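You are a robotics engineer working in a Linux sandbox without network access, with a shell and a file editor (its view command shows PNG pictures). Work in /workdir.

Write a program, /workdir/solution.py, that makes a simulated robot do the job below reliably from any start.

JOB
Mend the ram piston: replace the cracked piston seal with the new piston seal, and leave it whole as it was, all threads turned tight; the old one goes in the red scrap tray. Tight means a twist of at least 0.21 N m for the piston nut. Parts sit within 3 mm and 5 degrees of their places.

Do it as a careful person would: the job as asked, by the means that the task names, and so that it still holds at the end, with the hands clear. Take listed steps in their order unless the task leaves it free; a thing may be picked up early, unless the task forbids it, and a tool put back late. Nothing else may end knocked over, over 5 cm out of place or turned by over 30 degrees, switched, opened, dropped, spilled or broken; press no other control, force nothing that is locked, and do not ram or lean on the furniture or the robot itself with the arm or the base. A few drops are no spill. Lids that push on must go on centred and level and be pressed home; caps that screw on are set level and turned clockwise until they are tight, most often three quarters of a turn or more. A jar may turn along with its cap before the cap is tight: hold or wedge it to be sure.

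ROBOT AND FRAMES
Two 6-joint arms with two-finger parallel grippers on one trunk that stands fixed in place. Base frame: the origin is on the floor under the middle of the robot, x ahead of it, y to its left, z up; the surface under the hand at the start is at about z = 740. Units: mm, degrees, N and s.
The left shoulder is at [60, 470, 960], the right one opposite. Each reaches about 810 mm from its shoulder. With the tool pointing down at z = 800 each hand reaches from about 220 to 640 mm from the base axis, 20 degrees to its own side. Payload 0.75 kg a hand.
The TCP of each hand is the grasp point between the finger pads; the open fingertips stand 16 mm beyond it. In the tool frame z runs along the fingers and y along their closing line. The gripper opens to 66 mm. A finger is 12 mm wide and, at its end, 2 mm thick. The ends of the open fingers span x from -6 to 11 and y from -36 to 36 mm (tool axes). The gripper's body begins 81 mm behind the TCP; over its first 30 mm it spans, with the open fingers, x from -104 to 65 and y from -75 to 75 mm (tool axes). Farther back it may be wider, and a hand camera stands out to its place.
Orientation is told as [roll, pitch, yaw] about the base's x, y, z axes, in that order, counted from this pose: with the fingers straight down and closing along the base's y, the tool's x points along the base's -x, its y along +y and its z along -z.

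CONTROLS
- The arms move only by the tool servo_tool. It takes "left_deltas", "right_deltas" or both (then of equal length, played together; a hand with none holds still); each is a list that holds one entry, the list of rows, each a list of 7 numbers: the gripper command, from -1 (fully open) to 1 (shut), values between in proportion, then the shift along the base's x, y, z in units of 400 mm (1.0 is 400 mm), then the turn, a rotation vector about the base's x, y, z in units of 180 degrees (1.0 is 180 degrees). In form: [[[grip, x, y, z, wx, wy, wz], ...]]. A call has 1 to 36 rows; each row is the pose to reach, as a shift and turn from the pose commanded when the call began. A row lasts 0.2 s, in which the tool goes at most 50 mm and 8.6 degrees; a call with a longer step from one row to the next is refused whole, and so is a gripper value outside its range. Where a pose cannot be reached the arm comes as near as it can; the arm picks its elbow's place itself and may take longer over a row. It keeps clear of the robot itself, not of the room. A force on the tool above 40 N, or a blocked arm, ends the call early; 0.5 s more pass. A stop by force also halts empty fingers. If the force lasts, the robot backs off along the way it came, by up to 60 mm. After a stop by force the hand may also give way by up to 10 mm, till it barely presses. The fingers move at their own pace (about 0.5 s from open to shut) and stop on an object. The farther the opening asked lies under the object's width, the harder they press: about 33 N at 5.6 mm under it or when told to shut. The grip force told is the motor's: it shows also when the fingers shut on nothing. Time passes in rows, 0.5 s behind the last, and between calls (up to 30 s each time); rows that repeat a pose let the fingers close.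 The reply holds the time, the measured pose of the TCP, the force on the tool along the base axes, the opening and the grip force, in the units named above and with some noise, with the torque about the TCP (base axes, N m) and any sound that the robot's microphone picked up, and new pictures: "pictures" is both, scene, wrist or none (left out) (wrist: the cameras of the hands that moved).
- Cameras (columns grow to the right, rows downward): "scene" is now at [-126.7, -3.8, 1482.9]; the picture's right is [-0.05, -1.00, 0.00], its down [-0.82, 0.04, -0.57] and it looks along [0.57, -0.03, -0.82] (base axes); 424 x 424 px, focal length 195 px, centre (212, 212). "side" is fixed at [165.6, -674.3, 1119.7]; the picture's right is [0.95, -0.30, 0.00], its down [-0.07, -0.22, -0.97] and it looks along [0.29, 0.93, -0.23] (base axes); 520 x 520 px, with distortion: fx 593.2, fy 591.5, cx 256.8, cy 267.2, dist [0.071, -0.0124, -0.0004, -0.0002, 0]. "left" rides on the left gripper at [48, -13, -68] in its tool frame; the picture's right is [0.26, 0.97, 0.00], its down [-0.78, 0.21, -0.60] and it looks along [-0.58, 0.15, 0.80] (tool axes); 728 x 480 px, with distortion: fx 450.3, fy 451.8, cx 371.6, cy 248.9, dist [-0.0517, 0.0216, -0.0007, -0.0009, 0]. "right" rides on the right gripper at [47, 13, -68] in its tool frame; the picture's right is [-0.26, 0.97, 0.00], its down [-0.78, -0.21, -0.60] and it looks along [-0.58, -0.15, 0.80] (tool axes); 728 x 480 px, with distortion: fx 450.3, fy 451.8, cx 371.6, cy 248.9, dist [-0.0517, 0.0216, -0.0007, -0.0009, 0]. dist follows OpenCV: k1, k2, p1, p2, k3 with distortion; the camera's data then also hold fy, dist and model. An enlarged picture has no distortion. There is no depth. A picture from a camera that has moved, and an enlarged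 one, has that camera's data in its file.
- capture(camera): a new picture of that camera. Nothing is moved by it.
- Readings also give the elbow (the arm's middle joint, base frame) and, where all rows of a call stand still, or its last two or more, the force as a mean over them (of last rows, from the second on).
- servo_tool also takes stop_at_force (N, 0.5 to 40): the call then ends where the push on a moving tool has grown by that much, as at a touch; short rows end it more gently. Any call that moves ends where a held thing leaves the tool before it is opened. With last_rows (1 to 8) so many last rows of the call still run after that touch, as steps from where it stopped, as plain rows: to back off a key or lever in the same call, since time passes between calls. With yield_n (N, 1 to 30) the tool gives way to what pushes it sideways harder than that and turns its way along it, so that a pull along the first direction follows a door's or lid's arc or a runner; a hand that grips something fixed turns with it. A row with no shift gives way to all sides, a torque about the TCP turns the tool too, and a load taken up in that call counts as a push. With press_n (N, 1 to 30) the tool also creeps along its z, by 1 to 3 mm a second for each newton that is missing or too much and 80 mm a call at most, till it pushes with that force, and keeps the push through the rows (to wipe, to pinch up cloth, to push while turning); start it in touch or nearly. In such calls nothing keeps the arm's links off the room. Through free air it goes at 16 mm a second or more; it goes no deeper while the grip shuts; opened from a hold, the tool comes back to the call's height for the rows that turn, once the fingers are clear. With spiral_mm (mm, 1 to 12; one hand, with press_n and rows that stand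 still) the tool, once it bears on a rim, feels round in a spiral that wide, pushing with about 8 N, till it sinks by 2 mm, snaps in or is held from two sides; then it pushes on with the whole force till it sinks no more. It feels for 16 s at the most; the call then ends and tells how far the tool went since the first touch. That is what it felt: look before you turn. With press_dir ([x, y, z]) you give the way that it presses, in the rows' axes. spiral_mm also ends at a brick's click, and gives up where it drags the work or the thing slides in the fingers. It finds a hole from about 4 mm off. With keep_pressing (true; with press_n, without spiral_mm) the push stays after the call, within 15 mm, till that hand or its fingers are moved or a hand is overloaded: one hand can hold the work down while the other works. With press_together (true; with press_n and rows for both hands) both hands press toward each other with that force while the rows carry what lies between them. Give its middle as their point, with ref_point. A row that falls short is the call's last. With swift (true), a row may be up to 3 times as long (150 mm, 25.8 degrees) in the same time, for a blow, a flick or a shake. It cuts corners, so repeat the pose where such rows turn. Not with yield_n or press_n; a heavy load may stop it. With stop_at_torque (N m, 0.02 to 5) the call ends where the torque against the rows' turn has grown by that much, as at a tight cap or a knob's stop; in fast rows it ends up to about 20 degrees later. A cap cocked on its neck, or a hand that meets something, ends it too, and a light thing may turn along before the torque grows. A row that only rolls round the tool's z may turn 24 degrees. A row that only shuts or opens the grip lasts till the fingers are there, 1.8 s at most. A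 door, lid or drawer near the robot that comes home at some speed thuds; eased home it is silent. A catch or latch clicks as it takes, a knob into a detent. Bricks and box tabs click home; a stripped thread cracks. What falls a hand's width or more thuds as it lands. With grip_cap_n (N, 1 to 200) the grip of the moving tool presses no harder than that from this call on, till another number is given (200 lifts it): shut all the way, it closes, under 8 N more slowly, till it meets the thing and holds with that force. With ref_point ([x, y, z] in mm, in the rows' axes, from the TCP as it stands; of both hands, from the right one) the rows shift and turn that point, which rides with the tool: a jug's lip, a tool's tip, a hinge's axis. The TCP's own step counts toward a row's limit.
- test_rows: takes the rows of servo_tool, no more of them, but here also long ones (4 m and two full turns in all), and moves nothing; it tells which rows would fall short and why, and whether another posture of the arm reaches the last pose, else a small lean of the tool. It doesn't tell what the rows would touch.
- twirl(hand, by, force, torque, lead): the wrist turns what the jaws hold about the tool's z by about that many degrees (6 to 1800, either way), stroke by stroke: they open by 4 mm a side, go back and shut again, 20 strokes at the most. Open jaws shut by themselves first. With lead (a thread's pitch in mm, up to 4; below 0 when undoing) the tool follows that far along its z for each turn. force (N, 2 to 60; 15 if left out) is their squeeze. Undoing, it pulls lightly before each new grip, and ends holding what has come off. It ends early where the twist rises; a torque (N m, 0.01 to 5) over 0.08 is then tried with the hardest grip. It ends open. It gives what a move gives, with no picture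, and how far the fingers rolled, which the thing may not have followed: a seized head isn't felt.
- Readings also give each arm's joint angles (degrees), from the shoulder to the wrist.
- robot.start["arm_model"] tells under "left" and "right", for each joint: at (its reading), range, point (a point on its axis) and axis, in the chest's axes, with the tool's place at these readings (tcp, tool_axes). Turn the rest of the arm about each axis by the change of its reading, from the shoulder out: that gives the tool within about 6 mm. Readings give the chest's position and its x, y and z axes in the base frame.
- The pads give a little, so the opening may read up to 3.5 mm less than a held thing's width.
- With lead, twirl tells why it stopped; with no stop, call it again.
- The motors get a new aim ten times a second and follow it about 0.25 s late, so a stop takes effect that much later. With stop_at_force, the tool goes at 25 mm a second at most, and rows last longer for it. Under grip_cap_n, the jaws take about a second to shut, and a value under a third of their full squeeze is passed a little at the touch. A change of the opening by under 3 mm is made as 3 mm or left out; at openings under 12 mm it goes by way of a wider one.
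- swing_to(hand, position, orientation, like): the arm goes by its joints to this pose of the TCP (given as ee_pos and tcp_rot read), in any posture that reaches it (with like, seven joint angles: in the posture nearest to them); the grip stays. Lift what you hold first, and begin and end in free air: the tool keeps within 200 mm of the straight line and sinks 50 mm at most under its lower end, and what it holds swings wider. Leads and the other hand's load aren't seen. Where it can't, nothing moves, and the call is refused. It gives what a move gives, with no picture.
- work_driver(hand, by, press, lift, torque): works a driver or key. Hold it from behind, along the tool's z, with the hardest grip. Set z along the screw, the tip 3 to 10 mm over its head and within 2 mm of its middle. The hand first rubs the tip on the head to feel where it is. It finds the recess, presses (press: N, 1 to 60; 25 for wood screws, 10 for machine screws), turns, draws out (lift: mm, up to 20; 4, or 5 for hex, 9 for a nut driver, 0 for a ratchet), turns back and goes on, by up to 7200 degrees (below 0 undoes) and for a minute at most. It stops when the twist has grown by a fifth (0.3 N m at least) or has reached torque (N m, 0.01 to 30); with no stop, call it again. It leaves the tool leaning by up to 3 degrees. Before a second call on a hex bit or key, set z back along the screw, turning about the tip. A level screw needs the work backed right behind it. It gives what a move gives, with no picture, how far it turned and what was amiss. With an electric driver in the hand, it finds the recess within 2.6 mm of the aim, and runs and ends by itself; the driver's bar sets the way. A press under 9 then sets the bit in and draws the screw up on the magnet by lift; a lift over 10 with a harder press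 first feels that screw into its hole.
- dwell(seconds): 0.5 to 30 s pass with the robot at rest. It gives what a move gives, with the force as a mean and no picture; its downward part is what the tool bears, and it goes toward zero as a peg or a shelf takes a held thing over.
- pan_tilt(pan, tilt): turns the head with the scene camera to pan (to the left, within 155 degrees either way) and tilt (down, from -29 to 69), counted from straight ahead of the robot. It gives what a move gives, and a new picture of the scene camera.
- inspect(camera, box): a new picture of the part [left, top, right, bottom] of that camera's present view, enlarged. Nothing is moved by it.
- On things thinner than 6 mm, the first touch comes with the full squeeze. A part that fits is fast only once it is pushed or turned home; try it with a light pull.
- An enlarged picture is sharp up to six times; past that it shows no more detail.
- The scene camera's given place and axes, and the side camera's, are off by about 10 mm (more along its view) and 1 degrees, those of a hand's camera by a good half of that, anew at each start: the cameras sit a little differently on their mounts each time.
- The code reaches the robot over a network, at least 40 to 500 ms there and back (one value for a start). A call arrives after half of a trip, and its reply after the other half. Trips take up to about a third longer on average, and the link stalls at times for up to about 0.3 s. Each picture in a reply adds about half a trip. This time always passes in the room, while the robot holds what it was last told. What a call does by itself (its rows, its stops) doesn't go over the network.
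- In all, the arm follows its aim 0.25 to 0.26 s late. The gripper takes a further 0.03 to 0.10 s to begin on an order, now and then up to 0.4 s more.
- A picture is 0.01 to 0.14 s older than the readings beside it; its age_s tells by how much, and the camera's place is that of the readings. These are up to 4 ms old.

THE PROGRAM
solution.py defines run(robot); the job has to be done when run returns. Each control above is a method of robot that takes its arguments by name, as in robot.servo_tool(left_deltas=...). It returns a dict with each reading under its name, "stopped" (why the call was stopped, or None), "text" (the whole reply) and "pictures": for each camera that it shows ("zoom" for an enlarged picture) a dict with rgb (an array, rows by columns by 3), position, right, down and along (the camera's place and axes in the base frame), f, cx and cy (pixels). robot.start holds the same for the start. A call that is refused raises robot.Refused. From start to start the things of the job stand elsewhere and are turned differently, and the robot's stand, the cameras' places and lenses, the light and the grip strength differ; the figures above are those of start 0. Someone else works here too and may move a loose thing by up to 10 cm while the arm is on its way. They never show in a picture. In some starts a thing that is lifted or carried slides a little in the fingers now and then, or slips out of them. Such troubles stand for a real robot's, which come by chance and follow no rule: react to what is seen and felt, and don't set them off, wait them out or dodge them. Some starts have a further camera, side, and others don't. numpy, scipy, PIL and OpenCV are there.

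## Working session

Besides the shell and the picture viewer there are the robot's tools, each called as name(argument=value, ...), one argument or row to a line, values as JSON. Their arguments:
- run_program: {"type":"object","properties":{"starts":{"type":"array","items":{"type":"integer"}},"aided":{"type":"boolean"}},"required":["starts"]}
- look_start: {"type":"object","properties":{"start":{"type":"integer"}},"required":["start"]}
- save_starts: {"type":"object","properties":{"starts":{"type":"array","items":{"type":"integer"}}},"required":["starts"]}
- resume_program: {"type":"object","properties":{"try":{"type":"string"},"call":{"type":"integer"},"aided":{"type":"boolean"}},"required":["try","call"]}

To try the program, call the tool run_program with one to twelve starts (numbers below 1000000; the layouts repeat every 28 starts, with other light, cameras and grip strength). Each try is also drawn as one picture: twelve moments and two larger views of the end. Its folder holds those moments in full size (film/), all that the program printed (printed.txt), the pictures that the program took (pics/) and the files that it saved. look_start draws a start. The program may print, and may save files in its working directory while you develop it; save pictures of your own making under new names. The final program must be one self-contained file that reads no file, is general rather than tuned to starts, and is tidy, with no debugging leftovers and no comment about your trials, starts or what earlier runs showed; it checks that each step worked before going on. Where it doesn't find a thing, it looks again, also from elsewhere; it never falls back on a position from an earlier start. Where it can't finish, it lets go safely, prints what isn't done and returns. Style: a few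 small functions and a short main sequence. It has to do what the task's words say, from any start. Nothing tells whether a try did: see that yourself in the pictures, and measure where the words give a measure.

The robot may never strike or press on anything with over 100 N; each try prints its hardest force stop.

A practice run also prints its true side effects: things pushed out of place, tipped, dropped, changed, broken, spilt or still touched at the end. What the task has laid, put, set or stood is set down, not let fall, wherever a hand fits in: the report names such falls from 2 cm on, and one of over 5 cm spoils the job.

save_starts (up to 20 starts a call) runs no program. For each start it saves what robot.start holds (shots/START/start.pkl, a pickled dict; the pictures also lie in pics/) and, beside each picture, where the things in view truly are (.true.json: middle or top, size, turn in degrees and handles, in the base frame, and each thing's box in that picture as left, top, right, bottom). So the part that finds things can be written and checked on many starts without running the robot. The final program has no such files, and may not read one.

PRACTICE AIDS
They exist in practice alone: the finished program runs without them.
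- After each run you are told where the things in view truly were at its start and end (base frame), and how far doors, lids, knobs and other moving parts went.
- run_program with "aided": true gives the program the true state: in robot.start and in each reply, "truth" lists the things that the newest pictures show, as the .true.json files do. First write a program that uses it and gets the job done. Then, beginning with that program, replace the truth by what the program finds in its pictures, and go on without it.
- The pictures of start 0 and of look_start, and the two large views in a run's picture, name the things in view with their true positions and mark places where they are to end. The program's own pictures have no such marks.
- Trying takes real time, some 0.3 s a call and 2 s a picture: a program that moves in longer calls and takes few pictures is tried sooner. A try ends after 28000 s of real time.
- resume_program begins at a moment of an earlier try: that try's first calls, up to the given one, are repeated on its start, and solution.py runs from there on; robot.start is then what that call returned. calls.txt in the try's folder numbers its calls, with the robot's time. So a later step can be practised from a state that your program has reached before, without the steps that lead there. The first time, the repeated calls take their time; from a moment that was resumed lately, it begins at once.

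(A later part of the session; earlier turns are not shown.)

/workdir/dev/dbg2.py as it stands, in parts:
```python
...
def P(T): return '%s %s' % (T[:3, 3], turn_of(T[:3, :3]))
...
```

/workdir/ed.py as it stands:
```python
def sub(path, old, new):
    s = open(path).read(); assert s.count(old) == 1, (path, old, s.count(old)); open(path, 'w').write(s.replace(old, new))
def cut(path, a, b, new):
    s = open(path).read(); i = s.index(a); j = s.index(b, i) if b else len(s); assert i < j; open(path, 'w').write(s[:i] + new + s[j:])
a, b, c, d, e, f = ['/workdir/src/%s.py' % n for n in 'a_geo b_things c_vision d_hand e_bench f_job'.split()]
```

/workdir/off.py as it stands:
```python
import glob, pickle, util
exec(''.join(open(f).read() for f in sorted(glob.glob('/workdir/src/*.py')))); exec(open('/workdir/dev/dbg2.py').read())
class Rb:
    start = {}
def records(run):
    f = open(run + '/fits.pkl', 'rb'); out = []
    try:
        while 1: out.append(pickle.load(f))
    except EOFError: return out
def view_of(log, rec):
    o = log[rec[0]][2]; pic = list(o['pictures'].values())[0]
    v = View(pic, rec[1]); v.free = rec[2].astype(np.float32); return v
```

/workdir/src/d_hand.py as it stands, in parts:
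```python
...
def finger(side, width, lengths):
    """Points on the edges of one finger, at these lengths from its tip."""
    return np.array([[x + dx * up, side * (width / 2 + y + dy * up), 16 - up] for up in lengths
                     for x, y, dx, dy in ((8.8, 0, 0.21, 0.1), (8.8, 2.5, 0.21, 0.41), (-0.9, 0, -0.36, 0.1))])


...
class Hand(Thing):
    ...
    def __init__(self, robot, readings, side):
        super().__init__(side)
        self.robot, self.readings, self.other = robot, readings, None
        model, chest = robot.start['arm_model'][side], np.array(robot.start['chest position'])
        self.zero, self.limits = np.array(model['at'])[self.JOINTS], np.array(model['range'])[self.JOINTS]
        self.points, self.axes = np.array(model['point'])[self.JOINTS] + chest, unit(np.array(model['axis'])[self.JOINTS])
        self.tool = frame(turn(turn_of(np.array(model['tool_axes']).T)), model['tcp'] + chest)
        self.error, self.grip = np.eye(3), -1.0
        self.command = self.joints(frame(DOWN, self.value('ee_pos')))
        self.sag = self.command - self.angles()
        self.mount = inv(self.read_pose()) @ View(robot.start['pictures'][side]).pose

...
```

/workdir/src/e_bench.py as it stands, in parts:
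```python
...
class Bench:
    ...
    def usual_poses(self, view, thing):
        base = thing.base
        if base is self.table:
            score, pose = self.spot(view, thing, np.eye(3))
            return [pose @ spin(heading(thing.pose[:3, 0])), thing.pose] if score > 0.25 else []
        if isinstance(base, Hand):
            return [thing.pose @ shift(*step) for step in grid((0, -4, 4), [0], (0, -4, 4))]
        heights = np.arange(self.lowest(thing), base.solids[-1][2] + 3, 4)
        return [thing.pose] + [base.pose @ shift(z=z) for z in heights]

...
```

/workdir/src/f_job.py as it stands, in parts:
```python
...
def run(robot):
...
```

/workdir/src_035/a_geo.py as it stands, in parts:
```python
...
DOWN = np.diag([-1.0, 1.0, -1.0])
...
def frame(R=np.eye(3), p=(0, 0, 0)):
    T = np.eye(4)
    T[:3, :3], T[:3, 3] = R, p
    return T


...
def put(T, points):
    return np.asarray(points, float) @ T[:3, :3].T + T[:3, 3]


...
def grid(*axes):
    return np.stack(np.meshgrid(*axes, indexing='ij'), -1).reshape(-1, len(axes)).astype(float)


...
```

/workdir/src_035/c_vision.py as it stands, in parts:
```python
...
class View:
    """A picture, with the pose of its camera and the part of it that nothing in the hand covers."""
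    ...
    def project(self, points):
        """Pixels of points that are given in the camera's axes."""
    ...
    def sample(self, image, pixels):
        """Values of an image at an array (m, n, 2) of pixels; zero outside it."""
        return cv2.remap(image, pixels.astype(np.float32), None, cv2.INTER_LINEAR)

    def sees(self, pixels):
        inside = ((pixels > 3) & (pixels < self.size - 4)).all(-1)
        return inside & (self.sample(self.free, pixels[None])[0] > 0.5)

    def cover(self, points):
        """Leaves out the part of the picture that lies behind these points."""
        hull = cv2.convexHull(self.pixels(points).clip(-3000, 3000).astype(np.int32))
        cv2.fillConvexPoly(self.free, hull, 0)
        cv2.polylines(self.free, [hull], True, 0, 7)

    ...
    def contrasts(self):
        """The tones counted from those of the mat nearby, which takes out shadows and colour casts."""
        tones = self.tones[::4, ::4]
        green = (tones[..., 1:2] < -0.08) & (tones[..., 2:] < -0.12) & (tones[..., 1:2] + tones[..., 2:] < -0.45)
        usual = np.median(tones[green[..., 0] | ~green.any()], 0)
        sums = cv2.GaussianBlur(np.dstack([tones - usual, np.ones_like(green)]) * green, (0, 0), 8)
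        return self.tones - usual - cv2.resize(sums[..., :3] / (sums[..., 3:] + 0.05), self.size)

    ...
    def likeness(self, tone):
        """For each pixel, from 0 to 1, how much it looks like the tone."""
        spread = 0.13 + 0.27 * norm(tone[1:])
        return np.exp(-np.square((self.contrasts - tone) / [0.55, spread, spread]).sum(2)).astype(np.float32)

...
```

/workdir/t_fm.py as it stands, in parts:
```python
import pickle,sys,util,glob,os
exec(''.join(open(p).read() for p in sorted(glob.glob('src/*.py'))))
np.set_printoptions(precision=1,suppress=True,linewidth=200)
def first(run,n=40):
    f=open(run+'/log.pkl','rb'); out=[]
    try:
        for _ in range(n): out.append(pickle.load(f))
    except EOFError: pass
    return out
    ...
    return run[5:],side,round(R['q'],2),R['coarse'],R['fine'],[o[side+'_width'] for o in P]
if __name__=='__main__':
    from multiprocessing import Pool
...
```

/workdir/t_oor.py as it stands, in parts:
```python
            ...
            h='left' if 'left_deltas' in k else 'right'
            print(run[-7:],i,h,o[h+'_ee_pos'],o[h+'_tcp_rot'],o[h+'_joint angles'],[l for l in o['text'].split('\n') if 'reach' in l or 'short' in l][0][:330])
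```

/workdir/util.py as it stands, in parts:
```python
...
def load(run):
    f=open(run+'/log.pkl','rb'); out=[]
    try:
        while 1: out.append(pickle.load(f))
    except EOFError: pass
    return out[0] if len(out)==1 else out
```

View /workdir/t.png

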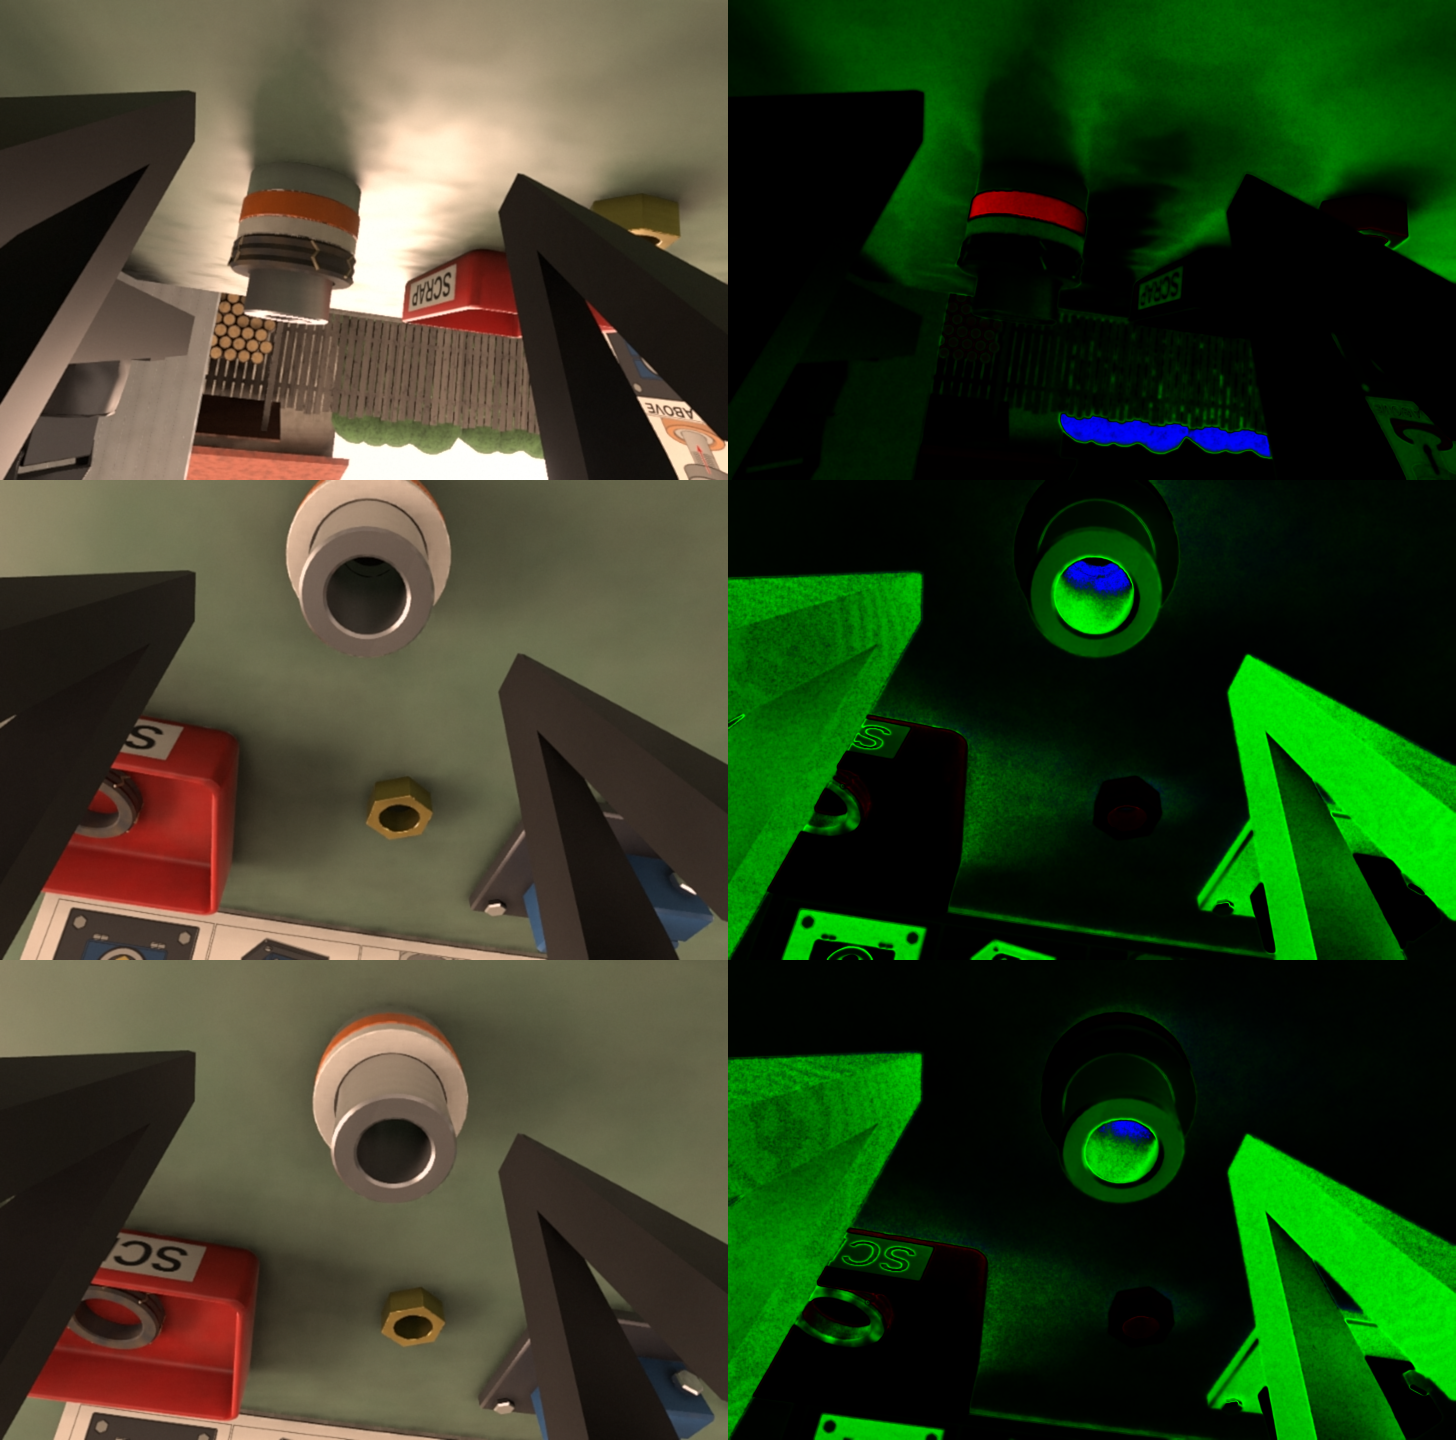

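```bash
cd /workdir; cat > t_mat.py <<'E'
import pickle,glob,os,sys,numpy as np,cv2,json
exec(''.join(open(p).read() for p in sorted(glob.glob('src/*.py'))))
np.set_printoptions(precision=2,suppress=True,linewidth=200)
def pics(run):
    f=open(run+'/log.pkl','rb'); i=0
    try:
        pickle.load(f)
        while 1:
            n,k,o=pickle.load(f); i+=1
            for c,p in o.get('pictures',{}).items():
                if c!='scene': yield i,c,p,o
    except EOFError: pass
PTS=grid(np.arange(200,580,6),np.arange(-220,520,6),[740])
def one(run):
    out=[]
    for i,c,p,o in pics(run):
        v=View(p)
        if c!='zoom':
            R=Rotation.from_euler('xyz',o[c+'_tcp_rot'],degrees=True).as_matrix(); T=frame(R@DOWN,o[c+'_ee_pos'])
            for side in (1,-1): v.cover(put(T,finger(side,o[c+'_width'],(0,20,40,55))))
        C=put(inv(v.pose),PTS); px=v.project(C[C[:,2]>30]); 
        if not len(px): continue
        px=px[v.sees(px)]
        if len(px)<100: continue
        t=v.sample(v.tones,px[None])[0]; t=t[t[:,0]>3.9]
        if len(t)<50: continue
        m=np.median(t,0)
        out.append((run,i,c,m,(norm(t[:,1:]-m[1:],axis=1)<0.15).mean(),{k:x for k,x in p.items()} if i%5==0 or run.endswith('214') else None))
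    return out
if __name__=='__main__':
    from multiprocessing import Pool
    runs={r.split('start')[1]:r for r in sorted(glob.glob('runs/03[0-6]_start*')) if os.path.exists(r+'/log.pkl')}
    with Pool(4) as p: res=p.map(one,list(runs.values()))
    pickle.dump(res,open('/tmp/mat.pkl','wb'))
    for r in res:
        if not r: continue
        s=r[0][0][5:]
        for c in ('zoom','left','right'):
            M=np.array([x[3] for x in r if x[2]==c and x[4]>0.5])
            if len(M): s+='  %s %s'%(c[0],np.median(M,0))
        M=np.array([x[3] for x in r if x[4]>0.5]); print(s,'max',M[:,1].max().round(2),M[:,2].max().round(2),(M[:,1]+M[:,2]).max().round(2))
E
time python3 t_mat.py
```

```text
030_start13  z [ 4.81 -0.27 -0.3 ]  l [ 4.76 -0.28 -0.25]  r [ 4.35 -0.02 -0.04] max -0.0 -0.03 -0.04
030_start14  z [ 4.88 -0.26 -0.44]  l [ 4.71 -0.22 -0.42]  r [ 4.57 -0.01 -0.22] max 0.05 -0.17 -0.17
030_start16  z [ 4.7  -0.17 -0.42]  l [ 4.62 -0.14 -0.45]  r [ 4.54  0.06 -0.21] max 0.12 -0.19 -0.08
030_start19  z [ 4.81 -0.23 -0.35]  l [ 4.71 -0.21 -0.36]  r [ 4.66  0.   -0.09] max 0.05 -0.09 -0.09
030_start2  z [ 4.81 -0.3  -0.3 ]  l [ 4.68 -0.27 -0.32]  r [ 4.24  0.03 -0.14] max 0.04 -0.13 -0.1
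030_start20  z [ 4.88 -0.27 -0.39]  l [ 4.75 -0.19 -0.37]  r [ 4.55  0.04 -0.16] max 0.08 -0.14 -0.07
030_start27  z [ 4.73 -0.26 -0.37]  l [ 4.57 -0.27 -0.37]  r [ 4.39  0.02 -0.17] max 0.04 -0.16 -0.14
030_start3  z [ 4.86 -0.23 -0.41]  l [ 4.78 -0.18 -0.44]  r [ 4.48 -0.03 -0.33] max 0.12 -0.21 -0.11
030_start4  z [ 4.93 -0.38 -0.31]  l [ 4.79 -0.38 -0.29]  r [ 4.37 -0.08 -0.06] max -0.04 -0.05 -0.09
030_start5  z [ 4.78 -0.33 -0.24]  l [ 4.8  -0.34 -0.25]  r [ 4.74 -0.18 -0.23] max 0.09 -0.06 -0.01
030_start8  z [ 4.7  -0.29 -0.39]  l [ 4.76 -0.34 -0.36]  r [ 4.3   0.01 -0.23] max 0.03 -0.2 -0.18
030_start9  z [ 4.73 -0.3  -0.22]  l [ 4.69 -0.33 -0.21]  r [ 4.53 -0.02 -0.13] max 0.08 -0.01 0.04
031_start103  z [ 4.73 -0.33 -0.33]  l [ 4.61 -0.28 -0.35]  r [ 4.59 -0.13 -0.36] max 0.12 -0.18 -0.14
031_start106  z [ 4.73 -0.36 -0.29]  l [ 4.71 -0.27 -0.3 ]  r [ 4.4  -0.06 -0.18] max 0.04 -0.13 -0.14
031_start107  z [ 4.81 -0.24 -0.36]  l [ 4.8  -0.25 -0.33]  r [ 4.63 -0.12 -0.36] max 0.13 -0.16 -0.06
031_start108  z [ 4.77 -0.33 -0.39]  l [ 4.69 -0.27 -0.39]  r [ 4.54 -0.12 -0.29] max 0.02 -0.16 -0.14
031_start109  z [ 4.92 -0.3  -0.32]  l [ 4.85 -0.24 -0.4 ]  r [ 4.57 -0.12 -0.02] max 0.01 -0.01 -0.12
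034_start110  z [ 4.7  -0.39 -0.29]  l [ 4.54 -0.32 -0.31]  r [ 4.45 -0.12 -0.06] max -0.07 -0.05 -0.16
031_start111  z [ 4.76 -0.41 -0.21]  l [ 4.68 -0.34 -0.26]  r [ 4.41 -0.08 -0.03] max -0.04 -0.03 -0.07
034_start118  z [ 4.96 -0.13 -0.45]  l [ 4.78 -0.16 -0.42]  r [ 4.56  0.05 -0.21] max 0.12 -0.2 -0.08
031_start122  z [ 4.77 -0.24 -0.35]  l [ 4.67 -0.27 -0.31]  r [ 4.43  0.03 -0.1 ] max 0.04 -0.09 -0.05
031_start123  z [ 4.81 -0.31 -0.28]  l [ 4.6  -0.39 -0.25]  r [ 4.34  0.1  -0.15] max 0.11 -0.09 -0.05
031_start124  z [ 4.74 -0.37 -0.16]  l [ 4.64 -0.4  -0.12]  r [ 4.43 -0.09 -0.12] max 0.03 0.04 0.02
031_start127  z [ 4.76 -0.3  -0.38]  l [ 4.68 -0.24 -0.39]  r [ 4.56  0.03 -0.28] max 0.12 -0.23 -0.14
034_start30  z [ 4.71 -0.31 -0.38]  l [ 4.71 -0.16 -0.46] max -0.12 -0.38 -0.56
034_start31  z [ 4.83 -0.33 -0.25]  l [ 4.67 -0.31 -0.22] max -0.3 -0.18 -0.48
034_start33  z [ 4.78 -0.3  -0.4 ]  l [ 4.72 -0.32 -0.35]  r [ 4.85 -0.29 -0.38] max -0.28 -0.34 -0.63
034_start34  z [ 4.82 -0.28 -0.38]  l [ 4.84 -0.46 -0.18]  r [ 4.45  0.03 -0.19] max 0.05 0.02 -0.13
034_start36  z [ 4.74 -0.18 -0.49]  l [ 4.7  -0.29 -0.37] max -0.17 -0.35 -0.63
034_start39  z [ 4.54 -0.16 -0.44]  l [ 4.61 -0.22 -0.34] max -0.14 -0.28 -0.42
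034_start41  z [ 4.85 -0.34 -0.31]  l [ 4.6  -0.29 -0.38] max -0.27 -0.3 -0.64
034_start45  z [ 4.63 -0.31 -0.34]  l [ 4.63 -0.25 -0.35] max -0.24 -0.32 -0.57
034_start49  z [ 4.72 -0.24 -0.41]  l [ 4.73 -0.23 -0.43] max -0.19 -0.4 -0.59
034_start54  z [ 4.66 -0.25 -0.45]  l [ 4.55 -0.36 -0.39] max -0.25 -0.39 -0.7
035_start200  z [ 4.68 -0.2  -0.38]  l [ 4.65 -0.2  -0.34]  r [ 4.39 -0.02 -0.11] max 0.05 -0.09 -0.07
035_start201  z [ 4.88 -0.28 -0.34]  l [ 4.79 -0.3  -0.29]  r [ 4.58  0.04 -0.2 ] max 0.07 -0.13 -0.1
035_start202  z [ 4.75 -0.25 -0.31]  l [ 4.64 -0.21 -0.36]  r [ 4.51 -0.18 -0.3 ] max 0.07 -0.16 -0.09
035_start203  z [ 4.74 -0.22 -0.33]  l [ 4.72 -0.43 -0.22]  r [ 4.69 -0.18 -0.15] max -0.07 -0.05 -0.12
035_start204  z [ 4.7  -0.37 -0.3 ]  l [ 4.68 -0.34 -0.29]  r [ 4.34  0.05 -0.18] max 0.1 -0.11 -0.09
035_start205  z [ 4.76 -0.3  -0.31]  l [ 4.75 -0.37 -0.22] max -0.3 -0.14 -0.45
035_start206  z [ 4.7  -0.42 -0.21]  l [ 4.74 -0.35 -0.19]  r [ 4.27  0.07 -0.19] max 0.11 -0.05 -0.06
035_start207  z [ 4.74 -0.28 -0.32]  l [ 4.82 -0.32 -0.27]  r [ 4.35  0.03 -0.15] max 0.06 -0.15 -0.12
035_start208  z [ 4.44 -0.23 -0.38]  l [ 4.53 -0.19 -0.38]  r [ 4.37 -0.08 -0.23] max 0.05 -0.13 -0.07
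035_start209  z [ 4.73 -0.36 -0.28]  l [ 4.71 -0.29 -0.31]  r [ 4.6  -0.01 -0.05] max 0.01 -0.04 -0.05
035_start210  z [ 4.84 -0.23 -0.33]  l [ 4.79 -0.2  -0.37]  r [ 4.55 -0.02 -0.11] max 0.04 -0.09 -0.09
035_start211  z [ 4.77 -0.2  -0.43]  l [ 4.73 -0.3  -0.32]  r [ 4.35  0.08 -0.25] max 0.14 -0.17 -0.1
036_start212  z [ 4.88 -0.35 -0.29]  l [ 4.74 -0.25 -0.28]  r [ 4.38 -0.02 -0.1 ] max 0.01 -0.08 -0.07
036_start213  z [ 4.72 -0.27 -0.45]  l [ 4.76 -0.28 -0.42]  r [ 4.47 -0.03 -0.19] max 0.0 -0.18 -0.19
036_start214  z [ 4.73 -0.24 -0.41]  l [ 4.64  0.04 -0.52]  r [ 4.41  0.09 -0.22] max 0.27 -0.19 -0.11
036_start215  z [ 4.6  -0.28 -0.29]  l [ 4.75 -0.29 -0.36]  r [ 4.54 -0.14 -0.34] max 0.07 -0.21 -0.15
036_start216  z [ 4.59 -0.24 -0.45]  l [ 4.77 -0.26 -0.46]  r [ 4.37  0.01 -0.25] max 0.12 -0.2 -0.12
036_start217  z [ 4.83 -0.24 -0.54]  l [ 4.79 -0.22 -0.43]  r [ 4.44 -0.01 -0.14] max 0.03 -0.13 -0.12
036_start218  z [ 4.69 -0.21 -0.42]  l [ 4.71 -0.22 -0.39]  r [ 4.44  0.03 -0.21] max 0.1 -0.2 -0.1
036_start219  z [ 4.9  -0.37 -0.22]  l [ 4.77 -0.4  -0.21]  r [ 4.39 -0.12 -0.06] max -0.1 -0.05 -0.15
036_start220  z [ 4.91 -0.24 -0.44]  l [ 4.75 -0.22 -0.42]  r [ 4.47  0.06 -0.17] max 0.07 -0.17 -0.1
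036_start221  z [ 4.78 -0.29 -0.35]  l [ 4.69 -0.33 -0.29]  r [ 4.36 -0.02 -0.1 ] max -0.01 -0.09 -0.1
036_start222  z [ 4.91 -0.16 -0.38]  l [ 4.86 -0.18 -0.4 ]  r [ 4.43  0.11 -0.19] max 0.12 -0.18 -0.05
036_start223  z [ 4.62 -0.23 -0.4 ]  l [ 4.72 -0.27 -0.36]  r [ 4.35 -0.01 -0.16] max 0.05 -0.1 -0.11
real	0m18.436s
user	0m26.125s
sys	0m6.779s
```

```bash
cd /workdir; cp -r src src_036; python3 - <<'E'
exec(open('ed.py').read())
cut(c,"        green = (tones[..., 1:2] < -0.08)","        sums = cv2","""        greenish = (tones[..., 1] + tones[..., 2] < -0.3) & (tones[..., 0] > 3.9)
        usual = np.median(tones[greenish | ~greenish.any()], 0)
        _, red, blue = np.dsplit(tones - usual, 3)
        green = (red + blue < 0.18) & (np.abs(red - blue) < 0.5)
""")
sub(e,"if score > 0.25 else []","if score > 0.25 or thing is self.piston else []")
E
cat > t_mat2.py <<'E'
import pickle,glob,numpy as np,cv2
from multiprocessing import Pool
def mod(d):
    g={}; exec(''.join(open(p).read() for p in sorted(glob.glob(d+'/*.py'))),g); return g
A,B=mod('src_036'),mod('src')
res=pickle.load(open('/tmp/mat.pkl','rb'))
def one(r):
    out=[]
    for run,i,c,m,share,p in r:
        if p is None: continue
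        a,b=A['View'](p),B['View'](p)
        out.append((run[5:],i,c,a.likeness(A['MAT']).mean(),b.likeness(B['MAT']).mean(),np.abs(a.contrasts-b.contrasts).mean()))
    return out
with Pool(4) as P: R=sum(P.map(one,res),[])
print(len(R),'mean',np.mean([r[3] for r in R if '214' not in r[0]]),np.mean([r[4] for r in R if '214' not in r[0]]))
print('214',np.mean([r[3] for r in R if '214' in r[0]]),np.mean([r[4] for r in R if '214' in r[0]]))
for r in sorted(R,key=lambda r:r[4]-r[3])[:8]: print('worse',*r)
for r in sorted([r for r in R if '214' not in r[0]],key=lambda r:r[3]-r[4])[:6]: print('better',*r)
ims=[]
for run,i,c,m,share,p in sum(res,[]):
    if '214' in run and i in (253,340,351):
        v=B['View'](p); ims.append(np.hstack([v.rgb,(255*np.dstack([v.likeness(B[k]) for k in ('ORANGE','WHITE','MAT')])).astype(np.uint8)]))
cv2.imwrite('t.png',cv2.resize(np.vstack(ims)[...,::-1],None,fx=0.6,fy=0.6))
E
python3 t_mat2.py; head -30 t_reg.py
```

```text
665 mean 0.37248576 0.381086
214 0.21453875 0.36457887
worse 036_start216 95 left 0.6979122 0.6693355 0.034695394
worse 036_start213 450 left 0.6624116 0.63713443 0.026284892
worse 036_start216 490 left 0.65417415 0.63102126 0.024992952
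worse 030_start8 600 left 0.33298802 0.32118228 0.03918546
worse 031_start108 260 right 0.24517836 0.23491117 0.023827057
worse 036_start216 385 left 0.450379 0.44023192 0.02644545
worse 036_start216 350 left 0.30247504 0.2948436 0.019056126
worse 031_start109 485 left 0.58541656 0.5800151 0.0076670535
better 031_start124 235 left 0.08186612 0.25739908 0.20830993
better 035_start210 510 left 0.15746637 0.3325492 0.13377509
better 030_start13 240 left 0.15323131 0.31054956 0.11567772
better 034_start34 315 left 0.19146487 0.34200498 0.13420975
better 036_start222 315 left 0.18805775 0.33713564 0.11238722
better 030_start13 245 left 0.16097791 0.3028591 0.14451899
exec(open('/workdir/off.py').read())
import sys, io, contextlib, time
def bench_at(run, n, log):
    ks = [k for k in sorted(glob.glob(run + '/k0*.pkl')) if int(k[-8:-4]) < n]
    if not ks: return None
    return thaw(Rb, ks[-1], 0)
def things(b): return {t.name: t for t in list(vars(b).values()) + b.stack if isinstance(t, Thing)}
if __name__ == '__main__':
  for run in sys.argv[1:]:
    log = util.load(run); seen = set(); cnt = 0; dq = []
    for rec in records(run):
        n, vp, free, name, base, believed, pose, q = rec
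        if (n, name) in seen or name == 'ram' or abs(vp[2, 2]) < 0.5: continue
        seen.add((n, name))
        b = bench_at(run, n, log)
        if b is None: continue
        T = things(b); th = T[name]
        if base == 'ram' or base == 'left':
            pass
        th.put_on(T[base], believed)
        view = view_of(log, rec)
        t0 = time.time()
        with contextlib.redirect_stdout(io.StringIO()): q2, p2 = b.match(view, th)
        d = difference(pose, p2); cnt += 1; dq.append(q2 - q)
        if norm(d[:3]) > 1.0 or abs(q2 - q) > 0.08: print(run[-8:], n, name, base, 'q %.2f -> %.2f' % (q, q2), d[:3], 'tilt %.1f -> %.1f' % (tilt_of(pose), tilt_of(p2)), '%.1fs' % (time.time() - t0))
    print(run, cnt, 'mean dq %.3f' % np.mean(dq))
```

View /workdir/t.png

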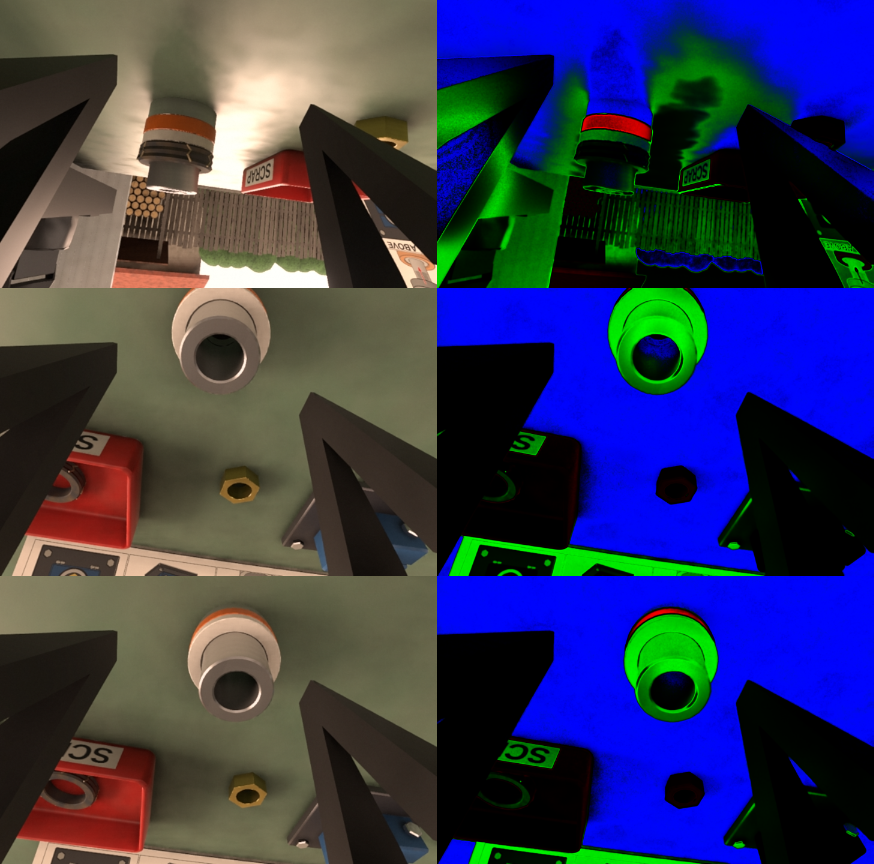

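```bash
cd /workdir; show(){ grep -v '^$' runs/036_start$1/printed.txt | grep -v "search\|KEEP\|truth\|trying again" | grep -B$3 -A$4 -m1 -- "$2" | cut -c1-165; echo; }; show 221 '!! #452' 6 38; show 219 '!! #565' 4 3; show 220 '!! #325' 4 3; show 218 'recover piston body' 5 4
```

```text
>> #439 t 817 bring back-up ring
>> #439 t 817 take back-up ring
    #442 l settle(1) miss [ 1.7 -0.1 -1.9  0.2  0.2  0.3] [475.  379.2 797.8] [-0.2 -0.2 -0.3] F [2.3, -1.6, 0.7] Tz 0.03 w 66.1
    #443 fit back-up ring on table q 0.82 [472.7 378.6 741.9] [-0.8  2.2 -2.1] moved [-0.5 -0.5  0.5] tilt 2.3
    #450 l settle(7) miss [-0.6  0.1 -0.5 -0.   0.   0.2] [476.8 378.5 761.9] [ 0.  -0.  -0.2] F [0.7, 0.6, -1.3] Tz 0.02 w 66.1
    #451 l jaws(1) 0.0 [476.4 378.2 762.1] [-0.1  0.2 -0.2] F [-0.3, 0.1, 0.1] Tz 0.0 w 46.6
   !! #452 stopped in row 3 (left hand): the held thing left the tool; the commanded pose is now the measured one []
>> #452 t 844 recover back-up ring
    #454 l jaws(1) 66.0 [479.2 377.1 777.3] [-0.1 -0.3 -0.5] F [-1.6, -0.9, 1.2] Tz -0.03 w 66.1
>> #454 t 847 take back-up ring
    #457 fit back-up ring on table q 0.84 [478.  368.9 741.8] [-0.   2.3 -0.3] moved [ 2.5 -8.1  0.4] tilt 2.3
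    #465 l settle(8) miss [ 0.9 -0.3  0.1 -0.  -0.2 -0.1] [480.6 369.2 761.2] [0.  0.2 0.1] F [-2.0, 0.4, -0.4] Tz 0.06 w 66.1
    #466 l jaws(1) 0.0 [481.1 369.5 761.3] [ 0.1  0.1 -0.1] F [-2.3, 0.4, 0.0] Tz -0.04 w 46.6
    #468 l push(2) 20.0 -> -0.9 [481.7 369.5 782.2] [ 0.1  0.2 -0.2] F [1.3, 0.4, -2.4] Tz -0.04 w 46.6
>> #468 t 871 mount back-up ring
>> #468 t 871 take_aim back-up ring
   !! #470 stopped in row 5 (left hand): the held thing left the tool; the commanded pose is now the measured one []
>> #470 t 875 recover back-up ring
    #472 l jaws(1) 66.0 [472.  299.3 796.2] [-0.   0.4 -0.3] F [-0.9, 0.3, 1.1] Tz 0.01 w 66.1
>> #472 t 878 take back-up ring
    #474 fit back-up ring on table q 0.67 [474.6 298.  747.9] [-0.1 -1.5  1.5] moved [ 4.9 -0.3  6.5] tilt 1.5
    #476 l settle(2) miss [-0.1  0.4 -0.5 -0.2 -0.  -0.1] [478.2 297.6 767.9] [0.2 0.  0.1] F [-2.7, 0.9, 0.0] Tz -0.02 w 66.1
    #477 l jaws(1) 0.0 [479.1 297.3 768.1] [-0.  -0.2  0.2] F [1.0, 0.6, 2.2] Tz 0.04 w 46.4
    #479 l push(2) 20.0 -> -0.7 [479.9 297.  788.8] [-0.  -0.2  0.2] F [2.1, -0.3, -1.0] Tz -0.04 w 46.4
>> #479 t 891 mount back-up ring
>> #479 t 891 take_aim back-up ring
    #482 fit back-up ring on left q 0.55 [456.7 174.7 938.2] [-0.5 -2.7  0.2] moved [ 0.7 -1.   1.7] tilt 2.8
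    #482 fit back-up ring on left q 0.00 [456.  175.7 936.5] [-0.4 -0.   0.9] moved [0. 0. 0.] tilt 0.4
    #482 fit ram on table q 0.89 [457.3 176.5 742.4] [-0. -0. -2.] moved [0.4 0.  0.1] tilt 0.1
>> #482 t 898 thread back-up ring
    #486 l settle(4) miss [-0.5 -0.3  0.3  0.1  0.1  0.1] [462.7 176.9 907.9] [-0.4  1.9 -0.1] F [0.9, -1.9, 3.2] Tz -0.03 w 46.4
   !! #490 stopped in row 2 (left hand): the held thing left the tool; the commanded pose is now the measured one []
>> #490 t 910 recover back-up ring
    #492 l jaws(1) 66.0 [463.4 179.  899.6] [0.1 2.7 0.3] F [-1.2, 1.8, -0.5] Tz 0.04 w 65.5
>> #492 t 913 take back-up ring
    #495 fit back-up ring on ram q 0.97 [457.1 176.4 868.8] [-0.1 -0.9 -2.3] moved [-0.1 -0.3  0.9] tilt 0.9
    #500 l settle(5) miss [ 0.3  0.8 -0.3  0.   0.1  0.2] [460.3 175.6 886.7] [-0.  -0.1 -0.2] F [0.3, -0.8, -0.3] Tz -0.03 w 65.5
    #501 l jaws(1) 0.0 [460.8 175.9 886.6] [-0.  -0.2 -0. ] F [3.5, -1.2, 2.8] Tz -0.07 w 47.0
>> #501 t 928 lift_off back-up ring
    #507 l push(6) 59.0 -> -0.4 [461.7 176.4 946. ] [-0.3 -0.3  0.2] F [3.4, -2.6, -1.5] Tz 0.03 w 47.0
>> #507 t 939 mount back-up ring
>> #507 t 939 take_aim back-up ring
    #509 fit back-up ring on left q 0.59 [458.2 177.1 935.8] [-0.3  2.  -2.1] moved [ 0.9 -0.7  1.5] tilt 2.0
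    #509 fit back-up ring on left q 0.00 [457.3 177.8 934.3] [ 0.2  0.3 -2.1] moved [0. 0. 0.] tilt 0.4
    #509 fit ram on table q 0.82 [456.8 176.3 742.2] [ 0.   0.2 -2.1] moved [-0.3 -0.3 -0.2] tilt 0.2

    #556 l settle(2) miss [ 0.5 -0.3  2.8 -0.1  0.1  0.1] [439.3  64.1 791.6] [ 0.1 -0.1 -0.1] F [-4.8, 4.5, 0.0] Tz 0.05 w 66.0
    #557 fit thrust washer on table q 0.91 [436.3  63.9 739.4] [ -0.8  -0.3 178. ] moved [ 0.   0.1 -0.5] tilt 0.5
    #562 l settle(5) miss [ 0.3 -0.2 -0.  -0.2 -0.   0.4] [439.5  64.1 758.9] [ 0.2  0.  -0.4] F [1.0, -1.0, -1.5] Tz -0.08 w 66.0
    #563 l jaws(1) 0.0 [439.6  64.  759.1] [ 0.2  0.  -0.1] F [0.7, 1.0, 0.8] Tz 0.01 w 34.7
   !! #565 stopped in row 4 (left hand): the held thing left the tool; the commanded pose is now the measured one []
>> #565 t 1005 recover thrust washer
    #567 l jaws(1) 66.0 [440.2  62.8 782.5] [-0.1 -0.2 -0.2] F [1.2, -1.2, -0.3] Tz -0.03 w 66.0
>> #567 t 1008 take thrust washer

>> #312 t 579 take piston body
    #314 fit piston body on table q 0.72 [314.8  16.3 738.9] [-1.1  1.  -1.6] moved [ 3.1 -2.8 -1.3] tilt 1.5
    #322 l settle(8) miss [ 1.  -0.5 -0.4 -0.1 -0.2  0. ] [317.3  16.8 799.3] [ 0.1  0.2 -0. ] F [-0.1, -0.6, 0.0] Tz -0.02 w 66.0
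    #323 l jaws(1) 0.0 [317.3  17.  799.4] [ 0.2  0.2 -0. ] F [-2.5, 4.4, -0.3] Tz -0.02 w 33.6
   !! #325 stopped in row 5 (left hand): the held thing left the tool; the commanded pose is now the measured one []
>> #325 t 604 recover piston body
    #327 l jaws(1) 66.0 [320.3  13.  827.1] [-0.8 -0.6 -0.1] F [1.1, -2.0, -0.6] Tz 0.01 w 66.0
>> #327 t 607 take piston body

    #209 fit piston body on ram q 0.84 [459.5 180.2 823.9] [-0.1  0.2 -2.2] moved [-0.7 -0.   0. ] tilt 0.2
    #211 l settle(2) miss [ 0.3 -0.4  1.   0.1  0.   0.1] [462.7 180.6 882.8] [-0.1 -0.  -0.1] F [1.1, -0.3, 0.4] Tz -0.02 w 66.0
    #212 l jaws(1) 0.0 [462.7 180.3 882.8] [-0.  -0.  -0.2] F [1.7, -1.0, -0.3] Tz -0.03 w 33.6
>> #212 t 347 lift_off piston body
    #221 l push(9) 99.0 -> 71.5 [461.9 179.8 910.3] [ 0.5  0.8 -1.5] F [-0.4, 0.1, -25.4] Tz -0.53 w 19.7
>> #221 t 361 recover piston body
    #223 l jaws(1) 66.0 [461.6 180.9 910.3] [ 0.7  0.9 -1.4] F [-2.1, 1.6, -1.5] Tz -0.04 w 66.0
>> #223 t 364 take piston body
    #225 fit piston body on ram q 0.83 [460.1 179.9 823.6] [-0.1  0.2 -1.6] moved [-0.1 -0.3 -0.2] tilt 0.2
    #227 l settle(2) miss [ 0.   0.   0.8 -0.1 -0.1  0.1] [463.6 179.9 883. ] [ 0.1  0.1 -0.1] F [3.5, -3.1, 0.7] Tz 0.01 w 66.0
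```

```bash
cd /workdir && ls && cat build.sh && wc -l src/*.py && diff -r src src_036 | head -100
```

```text
__pycache__
an1.py
an2.py
an3.py
an4.py
build.sh
cal1.pkl
cal1.py
cal2.pkl
cal2.py
cal3.py
calls.py
dev
e1.py
e2.py
e3.py
e4.py
ed.py
fm.pkl
m1.py
m2.py
m3.py
m4.py
mk.sh
mkinj.sh
mm.py
mont.py
off.py
pics
plan.py
runs
shots
solution.py
src
src_028
src_030
src_031
src_032
src_034
src_035
src_036
start0
t.png
t_draw.py
t_fing.py
t_fm.py
t_fm2.py
t_like.py
t_ly.py
t_mat.py
t_mat2.py
t_mock.py
t_mount.py
t_odd.py
t_odd2.py
t_oor.py
t_reg.py
t_seal.py
t_slab.py
t_slips.py
t_tilt.py
tab.py
util.py
#!/bin/bash
# usage: build.sh [experiment]
if [ -n "$1" ]; then cat src/*.py dev/dbg2.py dev/$1.py > solution.py; else cat src/*.py > solution.py; fi
python3 -m py_compile solution.py && wc -l solution.py
  175 src/a_geo.py
  107 src/b_things.py
  128 src/c_vision.py
  288 src/d_hand.py
  240 src/e_bench.py
  457 src/f_job.py
 1395 total
diff -r src/c_vision.py src_036/c_vision.py
52,55c52,53
<         greenish = (tones[..., 1] + tones[..., 2] < -0.3) & (tones[..., 0] > 3.9)
<         usual = np.median(tones[greenish | ~greenish.any()], 0)
<         _, red, blue = np.dsplit(tones - usual, 3)
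<         green = (red + blue < 0.18) & (np.abs(red - blue) < 0.5)
---
>         green = (tones[..., 1:2] < -0.08) & (tones[..., 2:] < -0.12) & (tones[..., 1:2] + tones[..., 2:] < -0.45)
>         usual = np.median(tones[green[..., 0] | ~green.any()], 0)
diff -r src/e_bench.py src_036/e_bench.py
83c83
<             return [pose @ spin(heading(thing.pose[:3, 0])), thing.pose] if score > 0.25 or thing is self.piston else []
---
>             return [pose @ spin(heading(thing.pose[:3, 0])), thing.pose] if score > 0.25 else []
```

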